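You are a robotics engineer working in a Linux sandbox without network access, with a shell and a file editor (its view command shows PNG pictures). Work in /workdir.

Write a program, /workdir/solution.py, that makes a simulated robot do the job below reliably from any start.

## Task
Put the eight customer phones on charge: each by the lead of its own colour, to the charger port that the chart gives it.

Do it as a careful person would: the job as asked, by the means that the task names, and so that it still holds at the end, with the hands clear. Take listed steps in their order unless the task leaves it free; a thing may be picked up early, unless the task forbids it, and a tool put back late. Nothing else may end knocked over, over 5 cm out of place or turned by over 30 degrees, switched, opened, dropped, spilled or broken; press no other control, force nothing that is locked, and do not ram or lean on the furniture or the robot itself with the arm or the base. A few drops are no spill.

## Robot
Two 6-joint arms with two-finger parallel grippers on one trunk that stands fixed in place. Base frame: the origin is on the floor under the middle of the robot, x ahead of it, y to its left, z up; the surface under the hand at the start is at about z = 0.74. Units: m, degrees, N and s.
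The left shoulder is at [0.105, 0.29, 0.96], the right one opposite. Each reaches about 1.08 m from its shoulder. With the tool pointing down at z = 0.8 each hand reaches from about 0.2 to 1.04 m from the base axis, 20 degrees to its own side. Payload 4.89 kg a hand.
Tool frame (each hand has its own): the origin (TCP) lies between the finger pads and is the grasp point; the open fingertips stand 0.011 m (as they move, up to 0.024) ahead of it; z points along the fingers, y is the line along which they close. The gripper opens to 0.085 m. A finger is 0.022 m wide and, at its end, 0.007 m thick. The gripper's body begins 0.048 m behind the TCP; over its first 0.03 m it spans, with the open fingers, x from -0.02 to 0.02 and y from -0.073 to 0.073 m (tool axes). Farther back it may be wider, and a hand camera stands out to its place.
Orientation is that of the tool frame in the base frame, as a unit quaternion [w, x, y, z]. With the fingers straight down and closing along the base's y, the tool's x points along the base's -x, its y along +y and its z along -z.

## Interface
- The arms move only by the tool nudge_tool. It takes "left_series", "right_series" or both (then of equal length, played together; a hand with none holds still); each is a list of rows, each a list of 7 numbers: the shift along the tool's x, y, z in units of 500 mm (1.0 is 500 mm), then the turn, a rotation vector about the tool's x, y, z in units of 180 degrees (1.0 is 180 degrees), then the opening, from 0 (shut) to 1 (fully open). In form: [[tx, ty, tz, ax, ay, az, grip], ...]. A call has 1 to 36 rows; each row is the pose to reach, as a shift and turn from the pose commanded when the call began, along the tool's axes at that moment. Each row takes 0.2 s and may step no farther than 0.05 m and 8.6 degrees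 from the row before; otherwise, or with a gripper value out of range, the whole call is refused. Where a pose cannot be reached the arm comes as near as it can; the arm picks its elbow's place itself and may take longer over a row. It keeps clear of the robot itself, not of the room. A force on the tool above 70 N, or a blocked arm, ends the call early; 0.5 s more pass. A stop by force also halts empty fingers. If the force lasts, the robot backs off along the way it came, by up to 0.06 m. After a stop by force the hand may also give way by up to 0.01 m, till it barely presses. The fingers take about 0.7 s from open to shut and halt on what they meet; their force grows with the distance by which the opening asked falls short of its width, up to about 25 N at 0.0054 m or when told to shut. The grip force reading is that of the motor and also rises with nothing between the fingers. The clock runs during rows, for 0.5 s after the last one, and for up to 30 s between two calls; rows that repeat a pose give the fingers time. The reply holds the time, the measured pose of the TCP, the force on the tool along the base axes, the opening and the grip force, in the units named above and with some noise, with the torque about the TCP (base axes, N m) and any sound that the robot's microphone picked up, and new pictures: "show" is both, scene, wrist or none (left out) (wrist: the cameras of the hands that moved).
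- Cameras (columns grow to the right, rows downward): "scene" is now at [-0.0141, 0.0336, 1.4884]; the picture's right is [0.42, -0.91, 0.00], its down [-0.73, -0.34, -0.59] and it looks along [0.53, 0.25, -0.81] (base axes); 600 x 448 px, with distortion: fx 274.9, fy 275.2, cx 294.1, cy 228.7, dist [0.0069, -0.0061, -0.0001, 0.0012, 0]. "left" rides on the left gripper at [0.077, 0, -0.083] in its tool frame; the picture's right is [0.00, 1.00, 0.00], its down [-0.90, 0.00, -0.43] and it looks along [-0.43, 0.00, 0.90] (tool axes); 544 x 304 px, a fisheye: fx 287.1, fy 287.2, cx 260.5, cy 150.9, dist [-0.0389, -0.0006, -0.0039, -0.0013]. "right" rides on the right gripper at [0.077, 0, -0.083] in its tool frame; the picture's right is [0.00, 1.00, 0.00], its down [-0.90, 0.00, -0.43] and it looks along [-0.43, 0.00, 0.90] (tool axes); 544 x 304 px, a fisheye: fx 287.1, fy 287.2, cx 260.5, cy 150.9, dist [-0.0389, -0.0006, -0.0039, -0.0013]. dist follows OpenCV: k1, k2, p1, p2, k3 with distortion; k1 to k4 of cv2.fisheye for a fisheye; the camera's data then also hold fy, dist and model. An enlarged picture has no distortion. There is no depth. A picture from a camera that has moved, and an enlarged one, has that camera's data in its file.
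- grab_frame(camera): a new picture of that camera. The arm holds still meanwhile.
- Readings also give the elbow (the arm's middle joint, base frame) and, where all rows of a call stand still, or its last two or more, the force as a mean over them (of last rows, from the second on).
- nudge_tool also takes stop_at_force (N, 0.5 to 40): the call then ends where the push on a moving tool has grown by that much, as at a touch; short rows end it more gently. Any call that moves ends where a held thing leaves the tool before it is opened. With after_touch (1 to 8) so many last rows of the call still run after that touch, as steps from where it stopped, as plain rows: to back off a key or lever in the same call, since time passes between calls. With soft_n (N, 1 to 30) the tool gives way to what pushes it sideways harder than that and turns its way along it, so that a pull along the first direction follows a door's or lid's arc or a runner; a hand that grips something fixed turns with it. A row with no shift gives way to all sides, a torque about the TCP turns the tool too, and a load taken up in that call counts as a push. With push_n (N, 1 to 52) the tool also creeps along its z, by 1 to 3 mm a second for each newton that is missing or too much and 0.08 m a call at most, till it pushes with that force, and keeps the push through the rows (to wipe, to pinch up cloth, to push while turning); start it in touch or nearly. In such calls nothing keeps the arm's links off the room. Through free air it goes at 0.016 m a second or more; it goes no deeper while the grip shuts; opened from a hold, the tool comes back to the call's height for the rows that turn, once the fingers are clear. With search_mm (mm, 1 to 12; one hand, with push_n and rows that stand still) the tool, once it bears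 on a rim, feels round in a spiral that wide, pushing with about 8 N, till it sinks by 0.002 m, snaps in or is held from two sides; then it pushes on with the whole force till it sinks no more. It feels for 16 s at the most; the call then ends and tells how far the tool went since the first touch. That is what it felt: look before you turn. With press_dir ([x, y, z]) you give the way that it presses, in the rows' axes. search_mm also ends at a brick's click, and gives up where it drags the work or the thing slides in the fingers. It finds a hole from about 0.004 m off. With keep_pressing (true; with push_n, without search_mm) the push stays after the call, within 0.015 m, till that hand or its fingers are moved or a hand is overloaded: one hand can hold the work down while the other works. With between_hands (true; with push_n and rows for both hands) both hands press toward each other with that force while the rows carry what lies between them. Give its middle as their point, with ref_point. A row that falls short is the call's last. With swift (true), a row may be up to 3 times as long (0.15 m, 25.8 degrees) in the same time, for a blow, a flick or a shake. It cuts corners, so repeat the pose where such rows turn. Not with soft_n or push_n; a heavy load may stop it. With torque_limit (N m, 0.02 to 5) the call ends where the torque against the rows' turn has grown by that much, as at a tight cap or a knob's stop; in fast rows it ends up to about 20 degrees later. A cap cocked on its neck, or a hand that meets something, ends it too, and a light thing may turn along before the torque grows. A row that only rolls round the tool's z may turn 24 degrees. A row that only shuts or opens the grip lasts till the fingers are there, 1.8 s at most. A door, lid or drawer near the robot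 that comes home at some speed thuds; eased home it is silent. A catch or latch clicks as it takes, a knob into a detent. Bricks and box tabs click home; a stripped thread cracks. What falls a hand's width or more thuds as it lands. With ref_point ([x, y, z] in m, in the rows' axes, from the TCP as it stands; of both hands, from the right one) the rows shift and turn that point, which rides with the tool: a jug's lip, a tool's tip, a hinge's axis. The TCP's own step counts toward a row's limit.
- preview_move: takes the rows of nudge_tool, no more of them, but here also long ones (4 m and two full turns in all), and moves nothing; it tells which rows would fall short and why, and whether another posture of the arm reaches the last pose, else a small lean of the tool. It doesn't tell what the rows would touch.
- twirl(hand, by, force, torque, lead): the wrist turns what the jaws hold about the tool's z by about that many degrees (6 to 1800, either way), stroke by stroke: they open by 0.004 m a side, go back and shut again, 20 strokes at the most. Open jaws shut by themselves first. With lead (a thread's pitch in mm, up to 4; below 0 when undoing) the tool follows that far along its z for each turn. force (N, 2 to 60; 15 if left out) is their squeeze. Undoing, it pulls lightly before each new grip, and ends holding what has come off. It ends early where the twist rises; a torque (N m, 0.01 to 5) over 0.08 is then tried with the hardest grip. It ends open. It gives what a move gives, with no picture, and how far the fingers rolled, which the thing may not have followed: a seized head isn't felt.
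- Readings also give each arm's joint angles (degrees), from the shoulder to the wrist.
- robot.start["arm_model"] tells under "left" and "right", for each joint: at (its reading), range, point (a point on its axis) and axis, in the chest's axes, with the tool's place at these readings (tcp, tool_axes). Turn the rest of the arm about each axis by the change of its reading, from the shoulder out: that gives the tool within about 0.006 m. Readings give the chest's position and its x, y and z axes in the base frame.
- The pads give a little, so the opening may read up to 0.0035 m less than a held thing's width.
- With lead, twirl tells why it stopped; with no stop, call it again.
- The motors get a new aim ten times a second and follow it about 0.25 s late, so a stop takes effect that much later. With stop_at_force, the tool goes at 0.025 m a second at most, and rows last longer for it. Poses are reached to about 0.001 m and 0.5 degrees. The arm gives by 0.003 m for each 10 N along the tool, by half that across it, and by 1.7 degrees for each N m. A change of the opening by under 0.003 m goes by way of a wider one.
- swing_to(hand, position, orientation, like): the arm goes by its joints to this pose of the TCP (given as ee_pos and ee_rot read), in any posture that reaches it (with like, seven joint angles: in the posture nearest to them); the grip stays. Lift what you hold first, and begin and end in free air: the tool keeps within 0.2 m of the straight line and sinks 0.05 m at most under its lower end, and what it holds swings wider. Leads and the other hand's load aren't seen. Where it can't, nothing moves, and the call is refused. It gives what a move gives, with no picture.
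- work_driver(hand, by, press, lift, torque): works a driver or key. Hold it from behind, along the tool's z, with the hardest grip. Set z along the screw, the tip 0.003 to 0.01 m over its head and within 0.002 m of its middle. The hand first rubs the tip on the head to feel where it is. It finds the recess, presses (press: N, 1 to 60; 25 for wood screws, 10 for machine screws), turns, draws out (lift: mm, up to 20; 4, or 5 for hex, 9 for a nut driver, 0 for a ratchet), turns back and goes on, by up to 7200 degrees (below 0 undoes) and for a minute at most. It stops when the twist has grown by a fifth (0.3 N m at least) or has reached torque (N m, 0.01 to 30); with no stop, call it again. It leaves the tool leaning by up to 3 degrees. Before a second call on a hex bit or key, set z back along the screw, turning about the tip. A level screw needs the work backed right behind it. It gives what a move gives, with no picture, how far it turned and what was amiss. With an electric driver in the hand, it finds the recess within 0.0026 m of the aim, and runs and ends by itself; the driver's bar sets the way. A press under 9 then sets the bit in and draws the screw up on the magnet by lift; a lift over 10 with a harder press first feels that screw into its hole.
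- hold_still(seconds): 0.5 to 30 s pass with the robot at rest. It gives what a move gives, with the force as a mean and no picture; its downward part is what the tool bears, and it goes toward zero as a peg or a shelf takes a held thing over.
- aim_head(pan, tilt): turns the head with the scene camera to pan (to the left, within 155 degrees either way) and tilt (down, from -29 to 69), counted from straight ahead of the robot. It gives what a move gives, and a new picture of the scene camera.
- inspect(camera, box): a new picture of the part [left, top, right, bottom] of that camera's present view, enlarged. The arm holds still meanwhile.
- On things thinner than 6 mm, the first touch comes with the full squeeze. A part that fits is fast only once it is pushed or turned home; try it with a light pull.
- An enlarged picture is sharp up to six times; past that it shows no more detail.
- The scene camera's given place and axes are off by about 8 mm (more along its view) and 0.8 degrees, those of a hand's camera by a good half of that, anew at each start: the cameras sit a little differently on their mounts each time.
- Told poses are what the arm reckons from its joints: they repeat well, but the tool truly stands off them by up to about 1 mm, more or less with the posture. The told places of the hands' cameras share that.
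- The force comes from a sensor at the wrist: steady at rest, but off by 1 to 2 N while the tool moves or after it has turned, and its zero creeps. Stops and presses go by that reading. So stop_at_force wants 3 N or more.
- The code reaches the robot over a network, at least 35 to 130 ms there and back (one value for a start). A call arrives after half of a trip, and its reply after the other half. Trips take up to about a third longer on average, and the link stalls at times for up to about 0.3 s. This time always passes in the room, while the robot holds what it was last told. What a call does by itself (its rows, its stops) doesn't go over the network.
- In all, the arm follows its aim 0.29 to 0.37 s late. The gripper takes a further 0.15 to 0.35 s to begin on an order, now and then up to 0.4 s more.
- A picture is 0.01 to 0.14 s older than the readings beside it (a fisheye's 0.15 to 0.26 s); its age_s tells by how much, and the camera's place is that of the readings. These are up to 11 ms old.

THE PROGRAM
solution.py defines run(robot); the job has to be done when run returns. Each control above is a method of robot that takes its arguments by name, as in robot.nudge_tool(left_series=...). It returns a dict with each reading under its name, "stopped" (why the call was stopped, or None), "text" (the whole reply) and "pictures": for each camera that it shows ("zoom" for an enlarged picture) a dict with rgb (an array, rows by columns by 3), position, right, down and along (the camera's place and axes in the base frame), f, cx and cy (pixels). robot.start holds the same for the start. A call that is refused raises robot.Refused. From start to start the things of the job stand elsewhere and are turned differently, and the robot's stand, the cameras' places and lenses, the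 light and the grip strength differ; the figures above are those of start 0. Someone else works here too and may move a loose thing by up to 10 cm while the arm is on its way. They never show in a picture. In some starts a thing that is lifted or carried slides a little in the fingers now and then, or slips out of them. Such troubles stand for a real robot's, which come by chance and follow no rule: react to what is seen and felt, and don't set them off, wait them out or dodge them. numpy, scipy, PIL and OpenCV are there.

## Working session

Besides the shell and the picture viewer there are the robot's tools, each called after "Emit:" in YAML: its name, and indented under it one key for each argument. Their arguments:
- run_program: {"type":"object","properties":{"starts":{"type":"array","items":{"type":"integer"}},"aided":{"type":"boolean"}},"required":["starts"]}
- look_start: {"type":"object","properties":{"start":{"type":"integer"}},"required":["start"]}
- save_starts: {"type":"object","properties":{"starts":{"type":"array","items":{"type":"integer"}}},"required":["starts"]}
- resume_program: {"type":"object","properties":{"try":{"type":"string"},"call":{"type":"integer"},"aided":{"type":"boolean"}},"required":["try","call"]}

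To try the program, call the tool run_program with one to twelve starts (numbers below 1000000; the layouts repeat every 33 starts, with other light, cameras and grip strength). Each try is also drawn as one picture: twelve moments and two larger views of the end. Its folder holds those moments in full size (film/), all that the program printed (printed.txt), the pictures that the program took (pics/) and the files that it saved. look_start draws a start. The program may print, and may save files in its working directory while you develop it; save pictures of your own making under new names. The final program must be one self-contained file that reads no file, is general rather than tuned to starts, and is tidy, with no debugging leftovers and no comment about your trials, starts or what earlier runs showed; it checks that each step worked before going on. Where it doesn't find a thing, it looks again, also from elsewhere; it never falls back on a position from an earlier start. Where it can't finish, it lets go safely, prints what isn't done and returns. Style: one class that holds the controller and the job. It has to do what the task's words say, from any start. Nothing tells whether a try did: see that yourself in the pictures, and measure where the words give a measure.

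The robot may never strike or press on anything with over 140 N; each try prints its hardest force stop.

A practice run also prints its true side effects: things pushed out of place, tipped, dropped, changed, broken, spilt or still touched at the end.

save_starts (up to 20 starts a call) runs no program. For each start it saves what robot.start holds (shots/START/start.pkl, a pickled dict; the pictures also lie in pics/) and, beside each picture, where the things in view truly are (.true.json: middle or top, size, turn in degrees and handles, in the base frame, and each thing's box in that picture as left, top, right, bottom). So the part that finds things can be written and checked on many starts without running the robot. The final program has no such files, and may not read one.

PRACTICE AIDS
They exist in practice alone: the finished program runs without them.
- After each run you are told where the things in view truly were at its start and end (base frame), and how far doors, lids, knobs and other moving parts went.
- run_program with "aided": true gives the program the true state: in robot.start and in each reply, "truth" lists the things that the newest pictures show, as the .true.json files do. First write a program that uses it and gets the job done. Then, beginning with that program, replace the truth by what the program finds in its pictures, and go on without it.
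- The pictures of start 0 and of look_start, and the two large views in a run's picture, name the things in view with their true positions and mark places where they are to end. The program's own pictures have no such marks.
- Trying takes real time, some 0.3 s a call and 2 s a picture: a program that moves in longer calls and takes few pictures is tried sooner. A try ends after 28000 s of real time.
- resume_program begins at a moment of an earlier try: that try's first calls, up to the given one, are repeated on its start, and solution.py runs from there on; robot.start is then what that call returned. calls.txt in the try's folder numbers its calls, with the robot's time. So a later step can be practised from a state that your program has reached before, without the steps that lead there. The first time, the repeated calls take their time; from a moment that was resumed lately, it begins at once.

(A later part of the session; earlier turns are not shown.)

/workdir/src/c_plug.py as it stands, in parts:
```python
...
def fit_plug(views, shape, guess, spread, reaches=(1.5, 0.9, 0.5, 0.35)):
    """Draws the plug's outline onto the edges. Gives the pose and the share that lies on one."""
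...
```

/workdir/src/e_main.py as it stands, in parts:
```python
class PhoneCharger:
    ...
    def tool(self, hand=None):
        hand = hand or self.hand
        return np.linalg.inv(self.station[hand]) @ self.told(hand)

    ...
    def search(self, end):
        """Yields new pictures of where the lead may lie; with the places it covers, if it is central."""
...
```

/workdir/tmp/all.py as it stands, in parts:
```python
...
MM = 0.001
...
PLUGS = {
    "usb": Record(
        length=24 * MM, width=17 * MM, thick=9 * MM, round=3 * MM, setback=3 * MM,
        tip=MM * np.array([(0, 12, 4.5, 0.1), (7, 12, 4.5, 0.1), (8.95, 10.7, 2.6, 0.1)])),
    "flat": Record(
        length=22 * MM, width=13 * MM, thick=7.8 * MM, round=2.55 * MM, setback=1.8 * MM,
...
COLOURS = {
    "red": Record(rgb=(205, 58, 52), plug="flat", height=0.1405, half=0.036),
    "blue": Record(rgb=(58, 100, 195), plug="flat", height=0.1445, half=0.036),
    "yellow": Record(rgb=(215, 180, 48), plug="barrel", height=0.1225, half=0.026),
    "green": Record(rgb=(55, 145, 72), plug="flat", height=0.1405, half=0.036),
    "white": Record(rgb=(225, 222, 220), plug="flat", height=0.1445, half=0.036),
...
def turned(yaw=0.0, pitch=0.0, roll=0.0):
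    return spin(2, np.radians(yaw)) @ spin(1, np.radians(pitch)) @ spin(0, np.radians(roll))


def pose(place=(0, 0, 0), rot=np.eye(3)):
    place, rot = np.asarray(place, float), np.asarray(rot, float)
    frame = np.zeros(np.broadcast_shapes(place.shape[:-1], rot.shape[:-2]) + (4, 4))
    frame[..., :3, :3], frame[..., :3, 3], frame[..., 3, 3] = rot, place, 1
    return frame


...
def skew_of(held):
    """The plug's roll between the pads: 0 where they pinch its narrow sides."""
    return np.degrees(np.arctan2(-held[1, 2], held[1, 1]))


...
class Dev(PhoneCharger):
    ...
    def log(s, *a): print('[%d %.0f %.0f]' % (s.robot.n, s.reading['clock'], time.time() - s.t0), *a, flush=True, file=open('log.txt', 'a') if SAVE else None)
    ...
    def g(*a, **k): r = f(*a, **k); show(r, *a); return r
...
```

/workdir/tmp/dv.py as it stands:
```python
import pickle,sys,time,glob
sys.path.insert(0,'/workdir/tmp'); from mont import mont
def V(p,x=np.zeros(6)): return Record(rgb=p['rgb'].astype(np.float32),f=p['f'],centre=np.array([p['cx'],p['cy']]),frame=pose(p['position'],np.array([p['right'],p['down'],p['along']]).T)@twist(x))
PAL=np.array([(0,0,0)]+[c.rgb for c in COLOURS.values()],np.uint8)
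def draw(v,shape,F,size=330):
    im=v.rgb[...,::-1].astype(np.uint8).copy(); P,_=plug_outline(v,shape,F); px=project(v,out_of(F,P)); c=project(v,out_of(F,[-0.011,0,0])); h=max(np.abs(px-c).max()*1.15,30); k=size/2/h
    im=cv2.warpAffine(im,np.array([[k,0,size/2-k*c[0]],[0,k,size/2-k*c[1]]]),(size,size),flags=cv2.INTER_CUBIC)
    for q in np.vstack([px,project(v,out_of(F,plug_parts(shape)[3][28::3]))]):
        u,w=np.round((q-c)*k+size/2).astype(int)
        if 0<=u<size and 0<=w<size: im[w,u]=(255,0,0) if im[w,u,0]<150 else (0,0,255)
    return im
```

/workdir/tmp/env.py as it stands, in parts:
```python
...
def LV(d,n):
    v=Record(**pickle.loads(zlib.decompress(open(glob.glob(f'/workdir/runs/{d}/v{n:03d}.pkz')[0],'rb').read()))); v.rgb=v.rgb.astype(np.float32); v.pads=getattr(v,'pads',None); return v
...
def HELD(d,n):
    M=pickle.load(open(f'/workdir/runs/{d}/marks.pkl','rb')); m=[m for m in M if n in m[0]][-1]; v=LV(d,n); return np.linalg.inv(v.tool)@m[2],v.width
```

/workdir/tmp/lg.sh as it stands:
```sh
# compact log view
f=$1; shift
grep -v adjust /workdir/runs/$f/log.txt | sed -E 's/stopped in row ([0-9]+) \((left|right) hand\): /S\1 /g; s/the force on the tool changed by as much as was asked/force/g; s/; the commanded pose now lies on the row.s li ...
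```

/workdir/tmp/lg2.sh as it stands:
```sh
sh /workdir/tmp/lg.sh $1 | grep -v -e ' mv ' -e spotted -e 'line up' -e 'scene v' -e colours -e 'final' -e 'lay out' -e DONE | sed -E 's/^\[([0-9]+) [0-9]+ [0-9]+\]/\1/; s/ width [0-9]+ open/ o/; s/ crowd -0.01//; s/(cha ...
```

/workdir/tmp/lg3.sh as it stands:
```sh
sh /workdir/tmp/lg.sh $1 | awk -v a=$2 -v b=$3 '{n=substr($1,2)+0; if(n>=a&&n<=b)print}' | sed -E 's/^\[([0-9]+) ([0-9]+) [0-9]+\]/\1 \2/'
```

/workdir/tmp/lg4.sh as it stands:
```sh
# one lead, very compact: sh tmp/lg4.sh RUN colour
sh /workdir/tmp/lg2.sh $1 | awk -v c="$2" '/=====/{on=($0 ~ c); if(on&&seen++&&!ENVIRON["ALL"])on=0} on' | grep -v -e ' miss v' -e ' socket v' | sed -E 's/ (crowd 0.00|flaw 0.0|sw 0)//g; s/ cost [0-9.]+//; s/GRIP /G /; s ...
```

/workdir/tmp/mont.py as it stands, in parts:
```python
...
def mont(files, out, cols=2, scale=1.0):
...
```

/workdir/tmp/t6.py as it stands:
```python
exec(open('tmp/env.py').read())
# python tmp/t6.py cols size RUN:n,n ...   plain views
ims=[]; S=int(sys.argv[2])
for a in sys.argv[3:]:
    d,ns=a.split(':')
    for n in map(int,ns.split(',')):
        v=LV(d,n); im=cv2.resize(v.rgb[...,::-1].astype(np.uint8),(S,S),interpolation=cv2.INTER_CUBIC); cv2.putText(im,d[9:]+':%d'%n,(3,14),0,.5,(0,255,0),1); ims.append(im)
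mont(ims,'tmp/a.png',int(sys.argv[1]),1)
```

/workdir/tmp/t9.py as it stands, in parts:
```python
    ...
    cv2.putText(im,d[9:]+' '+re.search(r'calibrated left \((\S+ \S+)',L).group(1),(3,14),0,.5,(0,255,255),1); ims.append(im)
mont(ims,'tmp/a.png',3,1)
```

```bash
cd /workdir && cat > tmp/t10.py <<'EOF'
exec(open('tmp/env.py').read())
rows=[]
for p in sorted(glob.glob('runs/0*_start*/marks.pkl')):
    d=p.split('/')[1]
    if int(d[:3])<9: continue
    L=open(f'runs/{d}/log.txt').read().split('\n'); g=None
    for l in L:
        if '=====' in l: col=l.split()[-1]
        if m:=re.search(r'measured .* \| (\S+) (\S+) (\S+)\) ',l): roll=float(m.group(3))
        if m:=re.search(r'GRIP (\w+) \w+ direct (\d) slope (\d+).* skew (\S+)',l): g=m.groups(); first=1
        if (m:=re.search(r'hold v(\d+) .* (\S+) n\d+',l)) and g:
            n=int(m.group(1)); h,w=HELD(d,n); sk=(skew_of(h)+90)%180-90
        if (m:=re.search(r'PUSH (\w+) calls (\d+) \((\S+)',l)) and first:
            first=0; kind='usb' if g[0]=='charger' else COLOURS[col].plug if col in COLOURS else '?'
            rows.append((kind,round(w*1000,1),(roll+90)%180-90,(float(g[3])+90)%180-90,round(sk),m.group(1)[0]+m.group(2),d[1:3]+'/'+d[9:]+':%d'%n))
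for kind in('usb','flat'):
    R=sorted(r for r in rows if r[0]==kind)
    plain=[r for r in R if abs(r[4])<4 and r[5] in('T3','T2') and abs(r[2])<6]
    print(kind,len(R),'plain',len(plain),np.percentile([r[1] for r in plain],[0,10,50,90,100]))
    print('; '.join('w%.1f r%.0f g%.0f k%d %s'%r[1:6]+(' '+r[6] if r[5][0]=='F' else '') for r in R if r not in plain))
EOF
python tmp/t10.py
```

```text
usb 114 plain 77 [16.7 16.7 16.8 17.2 17.3]
w8.7 r-89 g-89 k-90 T4; w8.9 r-90 g-90 k-90 T4; w9.2 r-90 g-90 k-90 F10 12/23:161; w9.2 r78 g-90 k-89 T4; w14.0 r50 g50 k50 T3; w16.6 r-1 g-1 k-27 F10 12/9:116; w16.6 r-1 g-1 k-27 F11 12/9:46; w16.6 r0 g0 k-27 F11 12/9:93; w16.6 r0 g0 k-26 F10 12/8:19; w16.6 r1 g1 k27 F11 12/9:15; w16.6 r4 g4 k29 F10 12/8:82; w16.7 r-1 g-1 k-1 T4; w16.7 r-1 g-1 k6 T3; w16.8 r-1 g-1 k0 T10; w16.8 r-1 g-1 k0 T4; w16.8 r0 g0 k0 F10 12/23:134; w16.8 r0 g0 k0 F10 12/3:15; w16.8 r0 g0 k0 F8 12/2:112; w16.8 r0 g0 k0 T4; w16.8 r7 g7 k25 F11 12/23:65; w17.0 r-16 g-11 k-21 T3; w17.0 r-1 g-1 k-24 F11 12/8:27; w17.0 r0 g0 k24 F11 12/8:35; w17.1 r-13 g-13 k-19 T7; w17.1 r8 g8 k1 T3; w17.2 r-5 g-5 k-4 T3; w17.2 r-1 g-1 k-6 T3; w17.2 r-1 g-1 k1 T4; w17.2 r0 g0 k-2 F6 10/5:51; w17.3 r-13 g-11 k-8 T3; w17.3 r-6 g-6 k-5 T3; w17.3 r-3 g-3 k-3 T4; w17.3 r0 g0 k-19 F11 12/9:33; w17.3 r0 g0 k-5 T3; w17.3 r2 g2 k15 F11 12/9:65; w17.3 r15 g15 k14 T3; w17.3 r16 g-2 k-2 T7
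flat 80 plain 6 [12.7  12.7  12.8  12.85 12.9 ]
w8.3 r-86 g-86 k-89 T4; w8.3 r-84 g-84 k-90 F5 10/12:118; w8.3 r-83 g-83 k-89 T3; w8.3 r-82 g-89 k-88 F4 10/12:128; w8.3 r-76 g-83 k-87 F4 10/12:123; w8.3 r89 g89 k-87 T3; w8.4 r-83 g-83 k-87 T6; w8.4 r-78 g-79 k-87 F9 12/21:123; w8.4 r65 g79 k86 T2; w8.4 r75 g79 k-87 T3; w8.4 r78 g78 k-87 T2; w8.4 r84 g84 k87 T3; w8.4 r85 g85 k-81 F4 10/5:20; w8.4 r85 g85 k86 T6; w8.4 r85 g85 k87 T7; w8.4 r85 g85 k90 T2; w8.4 r86 g86 k90 T4; w8.5 r81 g81 k86 T5; w8.7 r66 g79 k84 T5; w9.0 r-64 g-50 k-81 F9 12/9:106; w10.7 r30 g30 k61 F8 12/8:110; w10.7 r41 g41 k61 F11 12/8:95; w10.8 r-68 g-68 k-63 T7; w10.8 r-56 g-50 k-59 T5; w10.8 r-51 g-50 k-60 F9 12/25:88; w10.8 r-49 g-49 k-59 T5; w10.8 r-49 g-49 k-59 T8; w10.8 r-44 g-37 k-44 T4; w10.8 r-43 g-43 k-59 T4; w10.8 r-42 g-35 k-42 T3; w10.8 r-40 g-40 k-59 F9 12/3:97; w10.8 r27 g27 k59 F4 11/1:26; w10.8 r31 g36 k58 F9 12/2:90; w10.8 r34 g34 k59 F9 12/25:158; w10.8 r36 g36 k59 F9 12/3:24; w10.8 r37 g37 k59 F9 12/3:158; w10.8 r41 g41 k59 T4; w10.8 r49 g49 k59 T7; w10.9 r-62 g-50 k-55 T2; w10.9 r-37 g-37 k-46 T3; w10.9 r-28 g-36 k-47 T3; w10.9 r45 g45 k46 T8; w10.9 r59 g50 k55 T2; w11.2 r-43 g-36 k-44 T4; w11.2 r-42 g-35 k-59 T5; w11.2 r-42 g-35 k-46 T2; w11.2 r-42 g-35 k-42 T2; w11.2 r-41 g-34 k-38 T4; w11.2 r41 g34 k43 T2; w11.2 r43 g43 k56 F9 12/3:77; w11.2 r44 g37 k43 T4; w11.3 r34 g36 k45 T2; w12.3 r30 g23 k24 F4 10/1:116; w12.8 r6 g6 k0 T2; w12.8 r29 g22 k21 F4 10/1:49; w12.9 r0 g0 k0 T4; w13.0 r7 g7 k0 T2; w13.1 r8 g1 k1 T2; w13.1 r15 g8 k8 T3; w13.1 r16 g9 k8 T4; w13.2 r-25 g-25 k-22 F9 12/3:170; w13.2 r-17 g-11 k-10 F9 12/29:32; w13.2 r-14 g-14 k-14 T2; w13.2 r-12 g-11 k-10 T8; w13.2 r-2 g-2 k-1 T4; w13.2 r6 g6 k7 T2; w13.2 r8 g8 k9 T4; w13.2 r9 g2 k2 T3; w13.2 r16 g16 k17 T3; w13.2 r18 g11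 k10 T3; w13.2 r20 g13 k14 T4; w13.2 r25 g18 k16 T4; w13.3 r-6 g-6 k-6 T3; w13.3 r22 g11 k11 F8 12/8:126
```

```bash
cd /workdir && cat > tmp/t11.py <<'EOF'
exec(open('tmp/env.py').read())
rows=[]
for p in sorted(glob.glob('runs/0*_start*/marks.pkl')):
    d=p.split('/')[1]
    if int(d[:3])<9: continue
    L=open(f'runs/{d}/log.txt').read().split('\n'); g=None
    for l in L:
        if '=====' in l: col=l.split()[-1]
        if m:=re.search(r'GRIP (\w+) \w+ direct (\d) slope (\d+).* skew (\S+)',l): g=m.groups(); first=1
        if (m:=re.search(r'hold v(\d+) .* (\S+) n\d+',l)) and g: n=int(m.group(1))
        if (m:=re.search(r'PUSH (\w+) calls (\d+) \((\S+)',l)) and first:
            first=0; kind='usb' if g[0]=='charger' else COLOURS[col].plug if col in COLOURS else '?'
            rows.append(Record(kind=kind,col=col,d=d,n=n,slope=int(g[2]),g=(float(g[3])+90)%180-90,res=m.group(1)[0]+m.group(2)))
pickle.dump(rows,open('tmp/holdrows.pkl','wb'))
out={'usb':[],'flat':[]}
for r in rows:
    if r.kind not in out: continue
    h,w=HELD(r.d,r.n); v=LV(r.d,r.n); v.pads=Record(tool=v.tool,gap=w); sh=Record(**vars(PLUGS[r.kind]),pale=r.col=='white')
    res=[]
    for dr in (-24,-12,0,12,24):
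        h2=h@pose(rot=turned(roll=dr)); across=1-0.6*abs(h2[1,1:3]); spread=np.array([1.5*MM,*0.5*MM*across,0.25,*0.04*across[::-1]])
        F,s=fit_plug([v],sh,v.tool@h2,spread); res.append((s,(skew_of(np.linalg.inv(v.tool)@F)+90)%180-90))
    s,k=max(res); out[r.kind].append((round(w*1000,1),r.g,k,s,r.res,r.slope))
print('; '.join('w%.1f g%.0f>%.0f %.2f %s s%d'%x for x in sorted(out['flat'])))
print('; '.join('w%.1f g%.0f>%.0f %.2f %s s%d'%x for x in sorted(out['usb']) if abs(x[1])>3 or abs(x[2])>3))
print(np.std([x[2] for x in out['usb'] if abs(x[1])<3]))
EOF
python tmp/t11.py
```

```text
w8.3 g-89>88 0.96 F4 s58; w8.3 g-86>-88 0.81 T4 s72; w8.3 g-84>-90 0.88 F5 s65; w8.3 g-83>-89 0.94 T3 s58; w8.3 g-83>-88 0.88 F4 s80; w8.3 g89>-89 0.96 T3 s72; w8.4 g-83>87 0.94 T6 s72; w8.4 g-79>-88 0.81 F9 s72; w8.4 g78>-90 0.96 T2 s42; w8.4 g79>-82 0.88 T3 s42; w8.4 g79>-75 0.35 T2 s42; w8.4 g84>-90 0.96 T3 s42; w8.4 g85>-81 0.83 F4 s35; w8.4 g85>73 0.59 T6 s35; w8.4 g85>89 0.93 T7 s72; w8.4 g85>90 0.92 T2 s58; w8.4 g86>-88 0.98 T4 s72; w8.5 g81>90 0.96 T5 s79; w8.7 g79>-71 0.65 T5 s58; w9.0 g-50>-74 0.93 F9 s42; w10.7 g30>46 0.97 F8 s42; w10.7 g41>60 0.84 F11 s35; w10.8 g-68>-64 0.90 T7 s42; w10.8 g-50>-61 0.70 F9 s42; w10.8 g-50>-53 0.68 T5 s42; w10.8 g-49>-55 0.88 T5 s50; w10.8 g-49>-53 0.89 T8 s65; w10.8 g-43>-47 0.94 T4 s42; w10.8 g-40>-49 0.85 F9 s50; w10.8 g-37>-45 0.90 T4 s42; w10.8 g-35>-43 0.91 T3 s42; w10.8 g27>50 0.64 F4 s42; w10.8 g34>47 0.93 F9 s42; w10.8 g36>47 0.97 F9 s35; w10.8 g36>49 0.86 F9 s35; w10.8 g37>48 0.96 F9 s50; w10.8 g41>57 0.78 T4 s35; w10.8 g49>52 0.93 T7 s42; w10.9 g-50>-52 0.95 T2 s42; w10.9 g-37>-47 0.88 T3 s42; w10.9 g-36>-47 0.85 T3 s58; w10.9 g45>47 0.81 T8 s42; w10.9 g50>56 0.97 T2 s42; w11.2 g-36>-43 0.94 T4 s65; w11.2 g-35>-45 0.86 T2 s42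; w11.2 g-35>-42 0.96 T2 s58; w11.2 g-35>-41 0.95 T5 s58; w11.2 g-34>-40 0.89 T4 s58; w11.2 g34>45 0.97 T2 s42; w11.2 g37>42 0.96 T4 s50; w11.2 g43>44 0.86 F9 s50; w11.3 g36>43 0.94 T2 s42; w12.3 g23>27 0.82 F4 s35; w12.7 g-3>-0 0.98 T2 s42; w12.7 g-1>0 0.97 T2 s42; w12.8 g-1>1 0.97 T2 s42; w12.8 g0>-0 0.91 T2 s42; w12.8 g3>1 0.98 T2 s42; w12.8 g6>0 0.97 T2 s42; w12.8 g22>20 0.96 F4 s50; w12.9 g0>-0 0.97 T4 s42; w12.9 g3>-2 0.93 T3 s50; w13.0 g7>-1 0.88 T2 s42; w13.1 g1>2 0.92 T2 s42; w13.1 g8>8 0.84 T3 s58; w13.1 g9>8 0.95 T4 s35; w13.2 g-25>-5 0.95 F9 s42; w13.2 g-14>-11 0.91 T2 s58; w13.2 g-11>-10 0.90 T8 s42; w13.2 g-11>-8 0.92 F9 s58; w13.2 g-2>0 0.95 T4 s50; w13.2 g2>2 0.90 T3 s42; w13.2 g6>7 0.93 T2 s50; w13.2 g8>6 0.94 T4 s42; w13.2 g11>10 0.97 T3 s35; w13.2 g13>15 0.90 T4 s35; w13.2 g16>14 0.94 T3 s42; w13.2 g18>16 0.95 T4 s42; w13.3 g-6>-5 0.96 T3 s42; w13.3 g11>12 0.94 F8 s58
w8.7 g-89>-54 0.37 T4 s35; w8.9 g-90>88 0.95 T4 s58; w9.2 g-90>-88 0.84 T4 s42; w9.2 g-90>-85 0.60 F10 s42; w14.0 g50>49 0.93 T3 s35; w16.6 g4>6 0.93 F10 s65; w16.7 g-4>6 0.97 T3 s58; w16.7 g-1>5 0.95 T3 s58; w16.8 g-4>6 0.98 T3 s58; w16.8 g-2>5 0.92 T3 s50; w16.8 g-1>-4 0.70 T4 s35; w16.8 g-1>-3 0.95 T3 s42; w16.8 g-1>-3 0.95 T3 s42; w16.8 g-1>4 0.96 T3 s42; w16.8 g-1>5 0.79 T3 s65; w16.8 g0>-30 0.37 F10 s42; w16.8 g0>-5 0.92 T3 s58; w16.8 g0>22 0.33 F8 s42; w16.8 g1>-6 0.92 T3 s50; w16.8 g7>-3 0.81 F11 s42; w16.9 g-1>4 0.87 T2 s42; w16.9 g0>5 0.94 T3 s65; w17.0 g-11>-11 0.90 T3 s42; w17.1 g-13>-13 0.80 T7 s42; w17.1 g-2>-4 0.98 T3 s58; w17.1 g-1>7 0.77 T3 s42; w17.1 g8>5 0.95 T3 s42; w17.2 g-5>-4 0.94 T3 s42; w17.2 g-3>-3 0.97 T2 s42; w17.2 g-2>-3 0.95 T3 s42; w17.2 g-1>-6 0.76 T3 s42; w17.2 g-1>-5 0.89 T3 s65; w17.2 g0>5 0.97 T2 s58; w17.3 g-11>-5 0.91 T3 s42; w17.3 g-6>-4 0.92 T3 s42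; w17.3 g0>7 0.91 T3 s42; w17.3 g2>-6 0.94 F11 s65; w17.3 g15>14 0.88 T3 s42
4.628268662828718
```

```bash
cd /workdir && cat > tmp/t12.py <<'EOF'
exec(open('tmp/env.py').read())
rows=pickle.load(open('tmp/holdrows.pkl','rb')); ims=[]
for r in rows:
    L=open(f'runs/{r.d}/log.txt').read(); q=float(re.search(r'hold v%d .* (\S+) n\d+'%r.n,L).group(1))
    if q<0.76:
        M=pickle.load(open(f'runs/{r.d}/marks.pkl','rb')); m=[m for m in M if r.n in m[0]][-1]; v=LV(r.d,r.n)
        im=draw(v,Record(**m[1]),m[2],300); cv2.putText(im,'%s/%s:%d q%.2f %s s%d'%(r.d[1:3],r.d[9:],r.n,q,r.res,r.slope),(3,14),0,.5,(0,255,0),1); ims.append(im)
print(len(rows),len(ims)); mont(ims,'tmp/a.png',6,1)
EOF
python tmp/t12.py
```

```text
221 29
```

View /workdir/tmp/a.png

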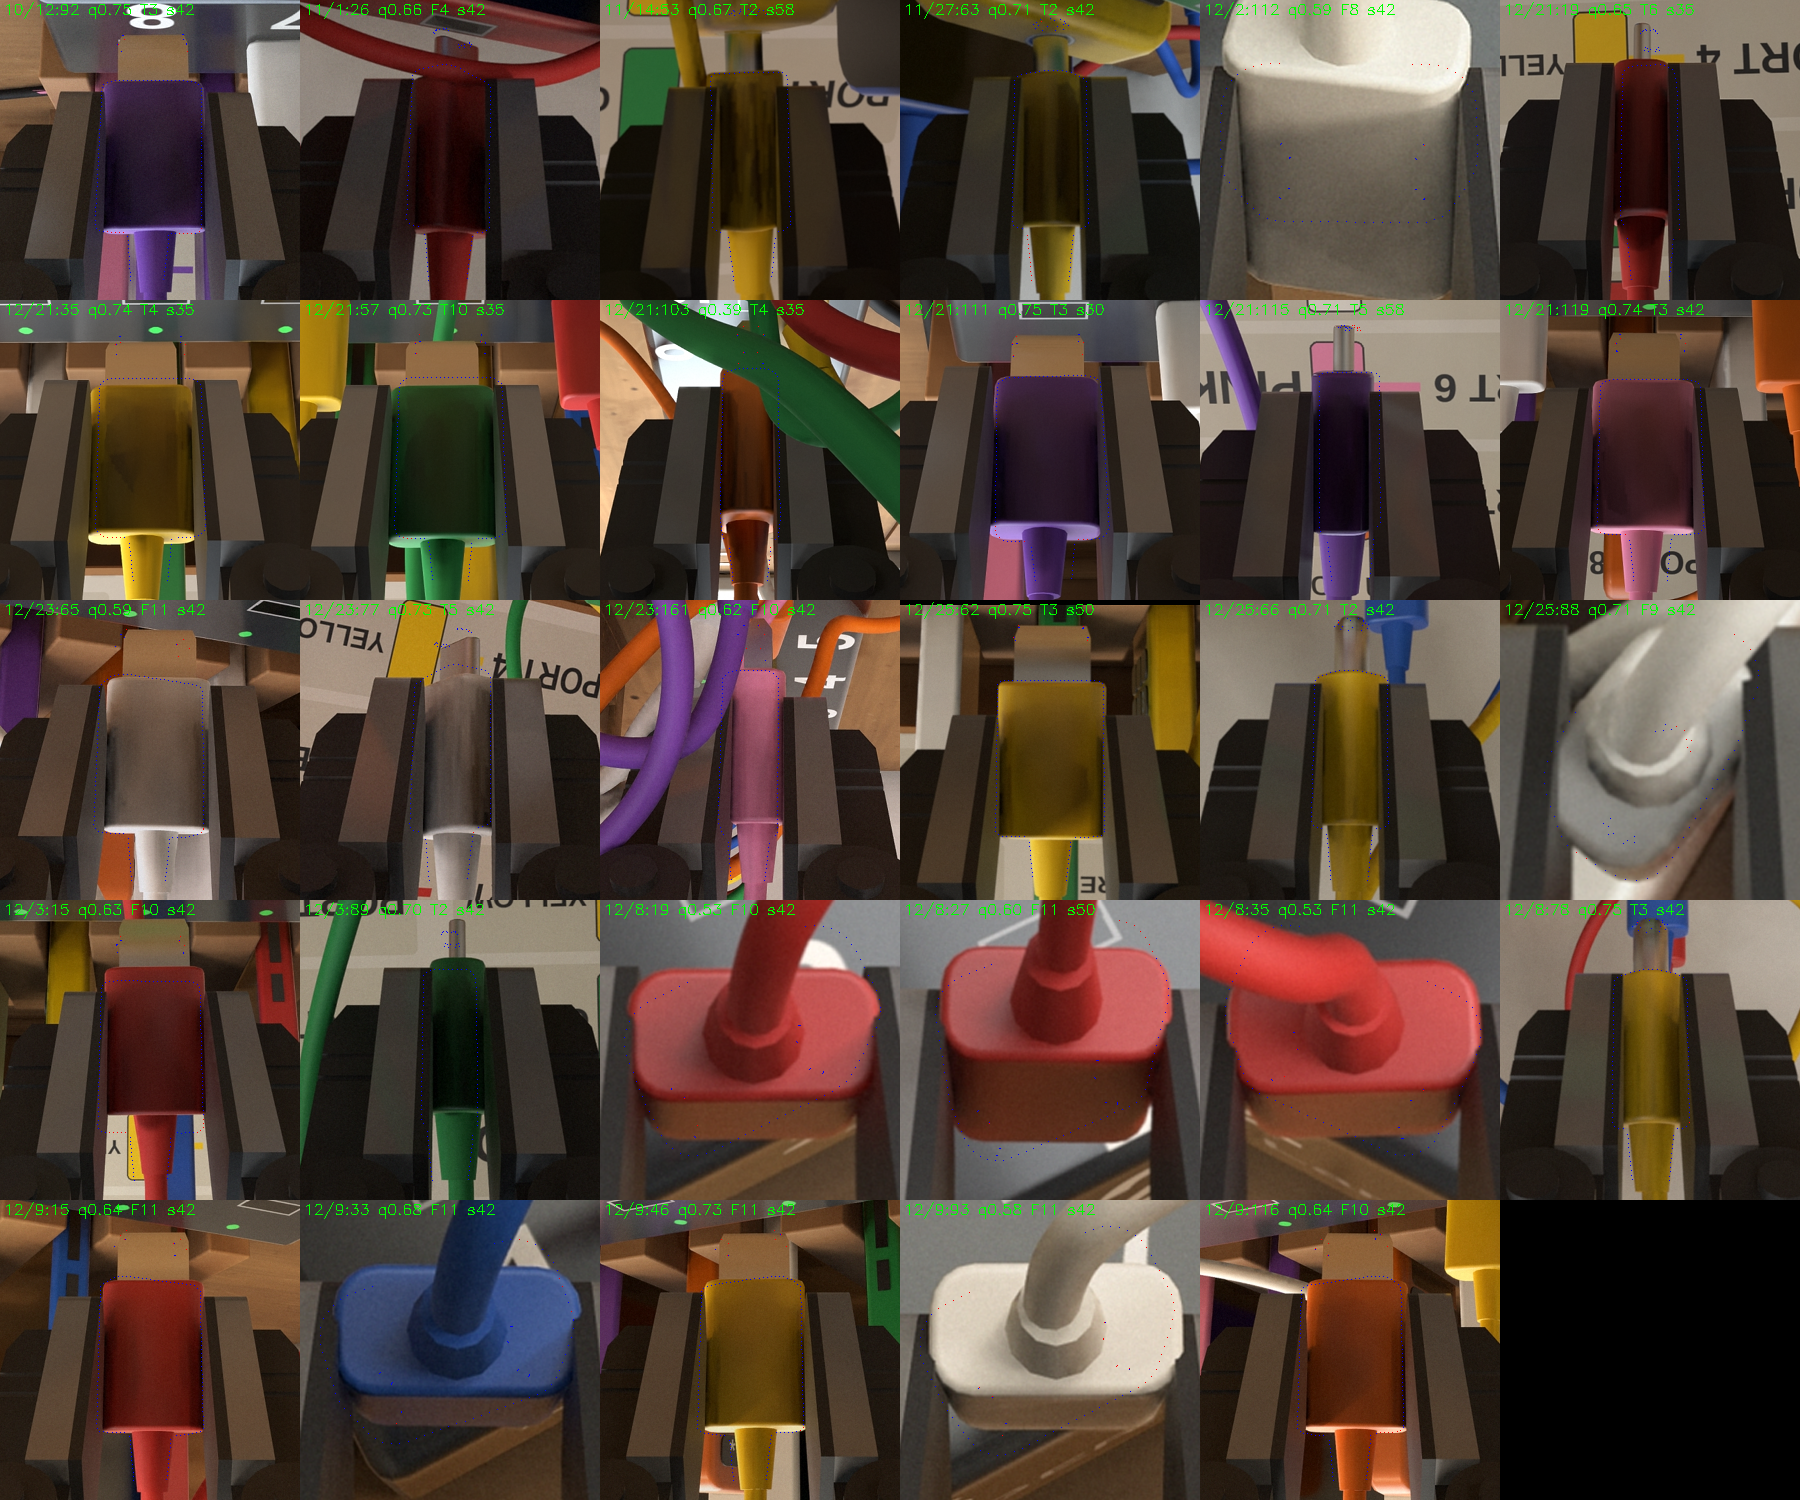

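```bash
cd /workdir && n=$(grep 'hold v126' runs/012_start8/log.txt | sed -E 's/^\[([0-9]+).*/\1/'); sh tmp/lg3.sh 012_start8 $((n-2)) $((n+16)) | cut -c1-230; grep -h 'socket v' runs/012_*/log.txt | sed -E 's/.*socket v[0-9]+ //' | tr '\n' ';'
```

```text
601 1370 mv l 3 (-96.2 101.7 76.0 | 87 -23 12) err [-0.2 0.6 0.2] F [ 0.1 6.2 -6.6] w 13.3 stops so far: 1, the hardest at 73 N
602 1376 mv l 25 (115.8 -15.6 214.3 | -79 58 0) err [-0.6 0.1 0.8] F [0.9 1. 0.4] w 13.3 stops so far: 1, the hardest at 73 N
603 1376 hold v126 (1.4 -0.0 -1.4 | 0.5 -1.8 -0.3) 0.60 0.93 n9
604 1378 mv l 5 (114.4 -5.6 174.3 | -77 60 2) err [0.3 0.4 0.4] F [ 1.1 -0.1 0.8] w 13.3 stops so far: 1, the hardest at 73 N
605 1382 mv l 13 (114.4 -5.7 155.8 | -77 60 2) err [0.6 0.1 0.6] F [0.5 0.2 1.7] w 13.3 stops so far: 1, the hardest at 73 N
606 1384 mv l 11 (115.2 -5.8 155.5 | -78 60 1) err [ 0.8 -0.1 18.3] F [-2.8 0.7 3.5] w 13.3 stops so far: 1, the hardest at 73 N S9 force
607 1389 mv l 23 (113.8 -2.9 154.2 | -77 60 2) err [-0. 0.4 -1. ] F [0.8 0.1 0.2] w 13.3 stops so far: 1, the hardest at 73 N
608 1391 mv l 11 (114.0 -2.8 153.2 | -76 59 3) err [ 0.2 0.1 17.6] F [-0.8 -0.8 3. ] w 13.3 stops so far: 1, the hardest at 73 N S8 force
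609 1393 mv l 7 (113.0 -3.3 173.9 | -77 60 2) err [-0.8 0. 0. ] F [ 0. 0. -1.] w 13.3 stops so far: 1, the hardest at 73 N
610 1412 mv l 3 (108.3 3.2 147.7 | -83 58 -2) err [ -5.5 6.5 -26.2] F [1.3 2.1 7.8] w 13.3 went: [-0.0059, 0.0067, -0.0062] stops so far: 1, the hardest at 73 N
611 1414 mv l 11 (108.7 3.3 147.7 | -83 58 -2) err [ 0.4 0.1 18.6] F [-1. 0.5 5.4] w 13.3 stops so far: 1, the hardest at 73 N S9 force
611 1414 PUSH False calls 8 (17.6 -4.5 -8.8 | 3.6 -1.7 -1.2)
612 1414 miss v127
613 1420 mv l 22 (112.6 -6.3 171.9 | -78 60 1) err [-1.5 -0.3 -1. ] F [ 0.3 0.3 -0.7] w 13.3 stops so far: 1, the hardest at 73 N
614 1421 mv l 4 (115.0 -18.9 213.0 | -78 60 1) err [-1.5 -1.1 -1.2] F [ 0.1 0.8 -0.3] w 13.3 stops so far: 1, the hardest at 73 N
615 1421 socket v128 None
616 1421 hold v129 (-0.2 0.0 -0.1 | -0.7 -0.1 -0.1) 0.88 0.88 n1
617 1423 mv l 5 (114.3 -6.2 173.6 | -78 59 2) err [ 0.5 -0.1 -0.1] F [ 0.1 0.8 -0.5] w 13.3 stops so far: 1, the hardest at 73 N
618 1426 mv l 13 (114.0 -4.8 155.4 | -78 59 2) err [0.7 0.8 0.4] F [-0.2 0.4 1.1] w 13.3 stops so far: 1, the hardest at 73 N
619 1429 mv l 11 (114.6 -4.8 154.7 | -78 59 2) err [ 0.6 -0. 18. ] F [-0.3 0.1 3.4] w 13.3 stops so far: 1, the hardest at 73 N S9 force
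[0.7 0.2 0. ];[ 0.6 -0.6  0. ];[ 1.1 -0.3  0. ];None;None;None;None;None;None;None;None;None;None;None;[ 1.3 -1.   0. ];[ 1.8 -1.8  0. ];[ 1.3 -1.   0. ];None;None;None;None;None;None;[ 0.4 -1.8  0. ];[ 0.4 -1.8  0. ];[ 0.  -1.4  0. ];None;None;None;None;None;None;None;None;None;None;[0.2 0.7 0. ];[0.1 0.5 0. ];
```

```bash
cd /workdir && for r in 009_start0 010_start1 010_start5 010_start12 011_start1 011_start14 011_start27 011_start7; do [ -f runs/$r/log.txt ] && sh tmp/lg.sh $r | grep -E 'went' | sed -E 's/^\[([0-9]+) [0-9]+ [0-9]+\] mv l 3 \(([^ ]+) ([^ ]+) ([^ ]+) [^)]*\)/\1 \2/' | cut -c1-200 | sed "s/^/${r#0*_start} /"; done
```

```text
1 175 117.2 err [-0.4 -0.2 -2.4] F [-3.2 0.4 9. ] w 10.8 went: [-0.0005, 0.0, -0.001]
1 425 116.7 err [-0.6 -1.2 -1.8] F [ 2.6 1. 10.4] w 10.8 went: [-0.0007, -0.0008, 0.0]
1 529 112.7 err [-1.5 0.3 -8.9] F [0.6 0. 1.2] w 13.2 went: [-0.0011, 0.0004, -0.0065] heard: snap S3 sank
1 582 93.6 err [-0.3 2. -9.3] F [-0.5 0. 1.2] w 11.2 went: [0.0002, 0.0018, -0.0069] heard: snap S3 sank
5 198 -17.1 err [-0.7 -1.4 -8. ] F [-1.2 1.1 3.2] w 17.2 went: [-0.0006, -0.0017, -0.0045] S3 sank
5 222 113.8 err [-1.3 0.6 -7.5] F [-0.1 0.4 0.8] w 13.2 went: [-0.0016, 0.0006, -0.0083] heard: snap S3 sank
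5 238 -21.2 err [ -0.8 -0.1 -11. ] F [ 0.2 -0.8 1.1] w 16.7 went: [-0.0008, 0.0001, -0.007] heard: snap S3 sank
5 396 108.8 err [ -2.1 7.6 -10. ] F [ 3.1 -10.7 5. ] w 9.2 went: [-0.0026, 0.0077, -0.0063]
5 430 -21.7 err [ -1.3 -0.5 -11.5] F [-0.2 1. 0.8] w 16.7 went: [-0.001, 0.0002, -0.0074] heard: snap S3 sank
5 606 96.9 err [-1.2 0.3 -7.4] F [-0.1 0.4 1.5] w 10.8 went: [-0.0014, 0.0009, -0.0046] heard: snap S3 sank
12 61 111.5 err [ 0.8 -3.4 -8.7] F [0.5 0.9 1.6] w 12.9 went: [0.0004, -0.0037, -0.0063] heard: snap S3 sank
12 105 89.1 err [-0.2 0.7 -9. ] F [0.3 0.4 2.4] w 8.3 went: [0.0, 0.0011, -0.0068] heard: snap S3 sank
12 134 -20.1 err [ -1.6 -0.6 -12.7] F [0. 0.1 1.2] w 16.8 went: [-0.0014, -0.0001, -0.0075] heard: snap S3 sank
12 251 126.9 err [ 0.3 0.7 -7.7] F [-0.5 0.5 1.4] w 11.2 went: [0.0002, 0.0008, -0.0051] heard: snap S3 sank
12 284 86.8 err [-3.2 -2.7 -5.9] F [0.7 0.4 7.1] w 10.9 went: [-0.003, -0.0027, -0.0035]
12 385 110.3 err [ 0.1 -1.7 -7.2] F [ 0.4 -0.2 2.1] w 13.2 went: [0.0, -0.0014, -0.0047] heard: snap S3 sank
12 439 87.0 err [-1.9 2.9 -4. ] F [-0.5 -0.1 8.7] w 8.3 went: [-0.0018, 0.0025, -0.0017]
12 446 88.9 err [ 0. -0.6 -3.8] F [-3.1 2.2 9.3] w 8.3 went: [0.0002, -0.0006, -0.0015]
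12 468 92.3 err [ 4.2 -0.2 -3.3] F [-2.3 2.3 7.4] w 8.3 went: [0.0041, -0.0003, -0.0011]
12 474 88.5 err [ 0.4 -2.9 -2.9] F [-2.2 3.8 9. ] w 8.3 went: [0.0009, -0.0028, -0.0009]
12 495 94.2 err [ 1.7 -3. -2.5] F [-2.4 0.9 7.5] w 8.3 went: [0.0013, -0.0026, -0.0009]
12 501 92.3 err [-0.1 -2.7 -4.1] F [3. 1.5 8. ] w 8.3 went: [-0.0002, -0.0029, -0.0028]
1 213 91.4 err [ -0.5 -1.7 -10.8] F [-0.3 1.1 1. ] w 10.8 went: [-0.0007, -0.0019, -0.0082] heard: snap S3 sank
7 238 91.4 err [-1.9 -4.7 -8.5] F [0.6 1.1 1.3] w 10.8 went: [-0.0016, -0.005, -0.0061] heard: snap S3 sank
```

```bash
cd /workdir && n=$(grep 'hold v110' runs/012_start8/log.txt | sed -E 's/^\[([0-9]+).*/\1/'); sh tmp/lg3.sh 012_start8 $((n-2)) $((n+22)) | sed 's/stops so far.*N//' | cut -c1-200; sh tmp/lg4.sh 012_start8 green | head -30
```

```text
530 1193 mv l 3 (-121.7 92.8 63.0 | -73 48 0) err [ 0.2 -0. -0.7] F [ 1.1 -0.9 0.8] w 10.7 
531 1197 mv l 18 (82.0 31.3 216.7 | -29 -42 0) err [-0.4 -0.9 0.3] F [0.2 0.1 0.1] w 10.7 
532 1197 hold v110 (0.5 -1.7 0.0 | -0.1 -1.7 -0.3) 0.75 0.87 n21
533 1199 mv l 5 (92.0 27.3 176.7 | -27 -43 -2) err [0.6 0.1 0.3] F [ 0.4 -0.4 0.1] w 10.7 
534 1202 mv l 13 (91.4 27.4 157.6 | -27 -43 -2) err [ 0.1 0.5 -0.2] F [-0.1 0.8 0.6] w 10.7 
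535 1205 mv l 11 (91.2 27.6 139.4 | -27 -43 -2) err [-0.2 0.2 0.5] F [ 0.4 -0.9 0.4] w 10.7 
536 1212 mv l 31 (91.7 29.6 157.8 | -27 -43 -2) err [0.4 0.2 0. ] F [-0.2 0.5 0. ] w 10.7 
537 1215 mv l 11 (91.5 29.7 139.4 | -27 -43 -2) err [-0.2 0.1 0.2] F [-0.6 -0.1 0.7] w 10.7 
538 1218 mv l 11 (91.2 26.7 176.6 | -27 -43 -2) err [-0.1 -0.2 0.2] F [ 0. 0.2 -0.7] w 10.7 
539 1228 mv l 3 (92.0 22.1 113.9 | -34 -37 7) err [ 0.7 -4.8 -62.5] F [-0.2 -0.6 0.3] w 10.7 went: [0.0008, -0.0047, -0.015]  S3 sank
540 1231 mv l 11 (92.5 21.8 113.6 | -34 -38 8) err [ 0.5 -0.3 18.4] F [-0.6 -1.2 4.5] w 10.7  S10 force
540 1231 PUSH False calls 8 (55.0 -1.0 -0.9 | 0.2 -9.5 0.1)
541 1231 miss v111
542 1237 mv l 28 (91.6 28.7 174.0 | -27 -43 -3) err [ 0.2 1.5 -1.4] F [0. 0.3 0.4] w 10.7 
543 1238 mv l 4 (81.8 35.2 215.6 | -27 -42 -3) err [ 0.8 1.9 -1.2] F [-0.1 0.9 -0.2] w 10.7 
544 1238 socket v112 None
545 1238 hold v113 (-0.1 0.3 -0.1 | 0.3 0.2 0.9) 0.77 0.79 n21
546 1241 mv l 5 (91.1 27.0 176.4 | -28 -43 -1) err [-0.1 -0.1 0.3] F [-0.6 0.7 -0.3] w 10.7 
547 1244 mv l 13 (91.7 27.2 157.4 | -28 -43 -1) err [ 0. 0.3 -0. ] F [ 0.9 -0.6 0.6] w 10.7 
548 1247 mv l 11 (91.9 26.9 138.9 | -28 -43 -1) err [ 0.2 -0.3 0.2] F [-0.2 0.7 -0.8] w 10.7 
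549 1254 mv l 32 (91.7 29.6 157.4 | -28 -43 -1) err [ 0. 0.2 -0. ] F [ 0.6 -0.9 0.8] w 10.7 
550 1257 mv l 11 (91.8 29.6 139.3 | -28 -43 -1) err [ 0.1 -0. 0.5] F [-1.4 0.6 0.4] w 10.7 
551 1260 mv l 11 (92.3 26.9 176.0 | -28 -43 -1) err [ 0.6 -0. -0.1] F [-0.9 0.4 -0.9] w 10.7 
552 1269 mv l 3 (91.8 21.7 114.1 | -34 -38 8) err [ 0.1 -5.2 -62. ] F [-0.2 -0.2 1.7] w 10.7 went: [-0.0004, -0.0049, -0.0146]  S3 sank
553 1272 mv l 11 (92.3 21.5 113.7 | -35 -38 9) err [ 0.5 -0.2 18.3] F [ 0.2 -0.8 4. ] w 10.7  S11 force
553 1272 PUSH False calls 8 (54.7 -0.8 -1.4 | 0.8 -9.3 0.4)
554 1272 miss v114
369 ===== green
373 m81 (-125 120 3.2 | -92 -1 4) .91 ; G d1 s65 x1 flaw 1.8 k4
379 hv82 .83 ; F10(-9.0)
393 hv84 .82 ; F10(-10)
407 hv86 .80 ; F10(-8.4)
420 TROUBLE its plug did not go into the socket
430 m89 (-233 48 8.4 | 79 0 -90) .73
430 m89 (-234 47 7.7 | 79 3 -56) .56
432 m90 (-234 47 8.4 | 79 1 -90) .79
432 m90 (-234 46 12 | 78 -3 -102) .71 ; G d1 s42 x1 k-90
439 hv91 .81 ; T4(-.7) ; sv [-.18 -.02] 92
452 m94 (-177 -10 3.4 | -142 0 41) .67 ; G d1 s35 x1 flaw 2.0 k41
458 hv95 .83 ; F11(-1.3)
474 hv98 .69 ; F9(-26)
488 hv101 .73 ; F9(-44)
501 TROUBLE its plug did not go into the socket ; sv [-.2 .14] 104
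512 m106 (-66 151 3.1 | 100 0 4) .88 ; G d0 s96 x1 flaw 1.1 k4 ; sv [-.2 .14] 107
526 m109 (-136 141 4.8 | 107 -0 30) .83 ; G d1 s42 x1 flaw 2.0 k30
532 hv110 .87 ; F8(55)
545 hv113 .79 ; F8(54)
558 hv116 .76 ; F8(56)
570 TROUBLE its plug did not go into the socket ; sv [-.2 -.04] 119
581 m121 (-82 9.5 4.4 | 176 19 37) .93 ; G d0 s79 x1 crowd .01 k37 ; sv [-.21 .11] 122
595 m124 (-107 133 5.0 | 94 8 22) .86
597 m125 (-108 133 5.3 | 94 8 22) .83 ; G d1 s58 x-1 k11
603 hv126 .93 ; F8(17)
616 hv129 .88 ; F8(19)
629 hv132 .94 ; F8(20)
638 TIMEOUT
639 END seated 6 pics 134 real 3423 T:it_has_shifted_in MISS:rech MISS:rech MISS:rech T:its_plug_did_not MISS:rech MISS:rech MISS:rech T:its_plug_did_not MISS:rech MISS:rech MISS:rech T:its_plug_did_not MISS:grch MISS:
```

```bash
cd /workdir && sh tmp/lg3.sh 012_start8 457 478 | sed 's/stops so far.*N//' | cut -c1-200; python tmp/t6.py 5 360 012_start8:95,96,97,98,99
```

```text
457 1065 mv l 21 (83.3 31.8 216.2 | -28 -35 -0) err [ 0.9 -0.2 -0.9] F [ 0.1 -5.6 4.8] w 10.7 
458 1065 hold v95 (-1.8 -0.1 0.7 | -0.4 -1.6 0.9) 0.83 0.83 n21
459 1067 mv l 5 (92.2 26.2 174.6 | -28 -37 -1) err [-0.3 -0.2 0.1] F [-0.2 -5. 5.7] w 10.7 
460 1070 mv l 13 (93.0 26.6 170.5 | -29 -37 -1) err [-0.3 0.2 14.7] F [-0.2 -0.2 0.8] w 10.7 S10 force
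461 1073 mv l 15 (93.4 28.8 170.8 | -28 -36 -1) err [ 0.1 -0.1 15. ] F [0.2 0.6 1.4] w 10.7 S11 force
462 1076 mv l 16 (94.4 24.0 169.9 | -28 -36 -1) err [ 1.1 0.1 14.1] F [ 0.9 -0.2 1.8] w 10.7 S13 force
463 1079 mv l 16 (95.1 27.1 166.3 | -29 -37 -1) err [-0.3 -0.5 10.5] F [-0.8 0. -1.8] w 10.7 S14 force
464 1082 mv l 11 (94.7 27.8 166.4 | -28 -37 -1) err [-0.4 0.7 18.7] F [ 1.4 -0.6 3.1] w 10.7 S11 force
465 1086 mv l 18 (92.2 27.7 167.1 | -28 -37 -1) err [ 1.1 0.1 11.3] F [-1. -0.1 0.8] w 10.7 S17 force
466 1089 mv l 11 (91.4 27.8 166.8 | -28 -37 -1) err [-0.8 0.1 18.4] F [ 2.3 -2.7 2.2] w 10.7 S10 force
467 1090 mv l 4 (95.1 27.7 174.1 | -28 -36 -1) err [-0.3 0.1 -0.4] F [ 0.5 -0.4 -1.9] w 10.7 
468 1108 mv l 3 (95.2 25.3 166.2 | -31 -36 -1) err [-0.2 -2.3 -8.3] F [-1.3 0.8 5.8] w 10.4 went: [-0.0003, -0.0021, -0.0001]
469 1110 mv l 11 (95.9 25.0 166.7 | -31 -36 -1) err [ 0.7 -0.3 19.1] F [-1.8 -0.4 3.7] w 10.4 S10 force
469 1110 PUSH False calls 11 (-1.3 -2.8 -2.2 | 2.5 0.0 0.2)
470 1110 miss v96
471 1113 mv l 18 (102.4 26.1 172.3 | -28 -37 -1) err [ 9.9 -0.3 -1.2] F [-0.3 0.1 -1.6] w 10.4 S8 force
472 1114 mv l 5 (82.6 33.2 214.3 | -28 -37 -2) err [ 0.4 0.7 -0.5] F [ 0. 0.4 -2.1] w 10.4 
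473 1114 socket v97 None
474 1114 hold v98 (-0.0 0.0 -0.0 | 5.0 0.0 0.0) 0.69 0.69 n21
475 1117 mv l 5 (93.5 24.5 190.4 | -23 -38 -1) err [ 1.7 -0.4 15.9] F [ 4.7 -1.3 27.8] w 10.0 
476 1118 mv l 21 (94.5 24.5 190.5 | -23 -38 -1) err [ 3.6 -0.5 34.7] F [ 0. -0.2 3.6] w 10.0 S5 force
477 1120 mv l 23 (95.1 25.0 190.3 | -23 -39 -1) err [ 4.2 -2.5 34.5] F [-0.2 -0.1 1.3] w 10.0 S5 force
478 1121 mv l 22 (94.6 25.5 190.4 | -23 -39 -1) err [ 3.7 3. 34.6] F [ 1.4 -0.4 1.8] w 10.0 S5 force
```

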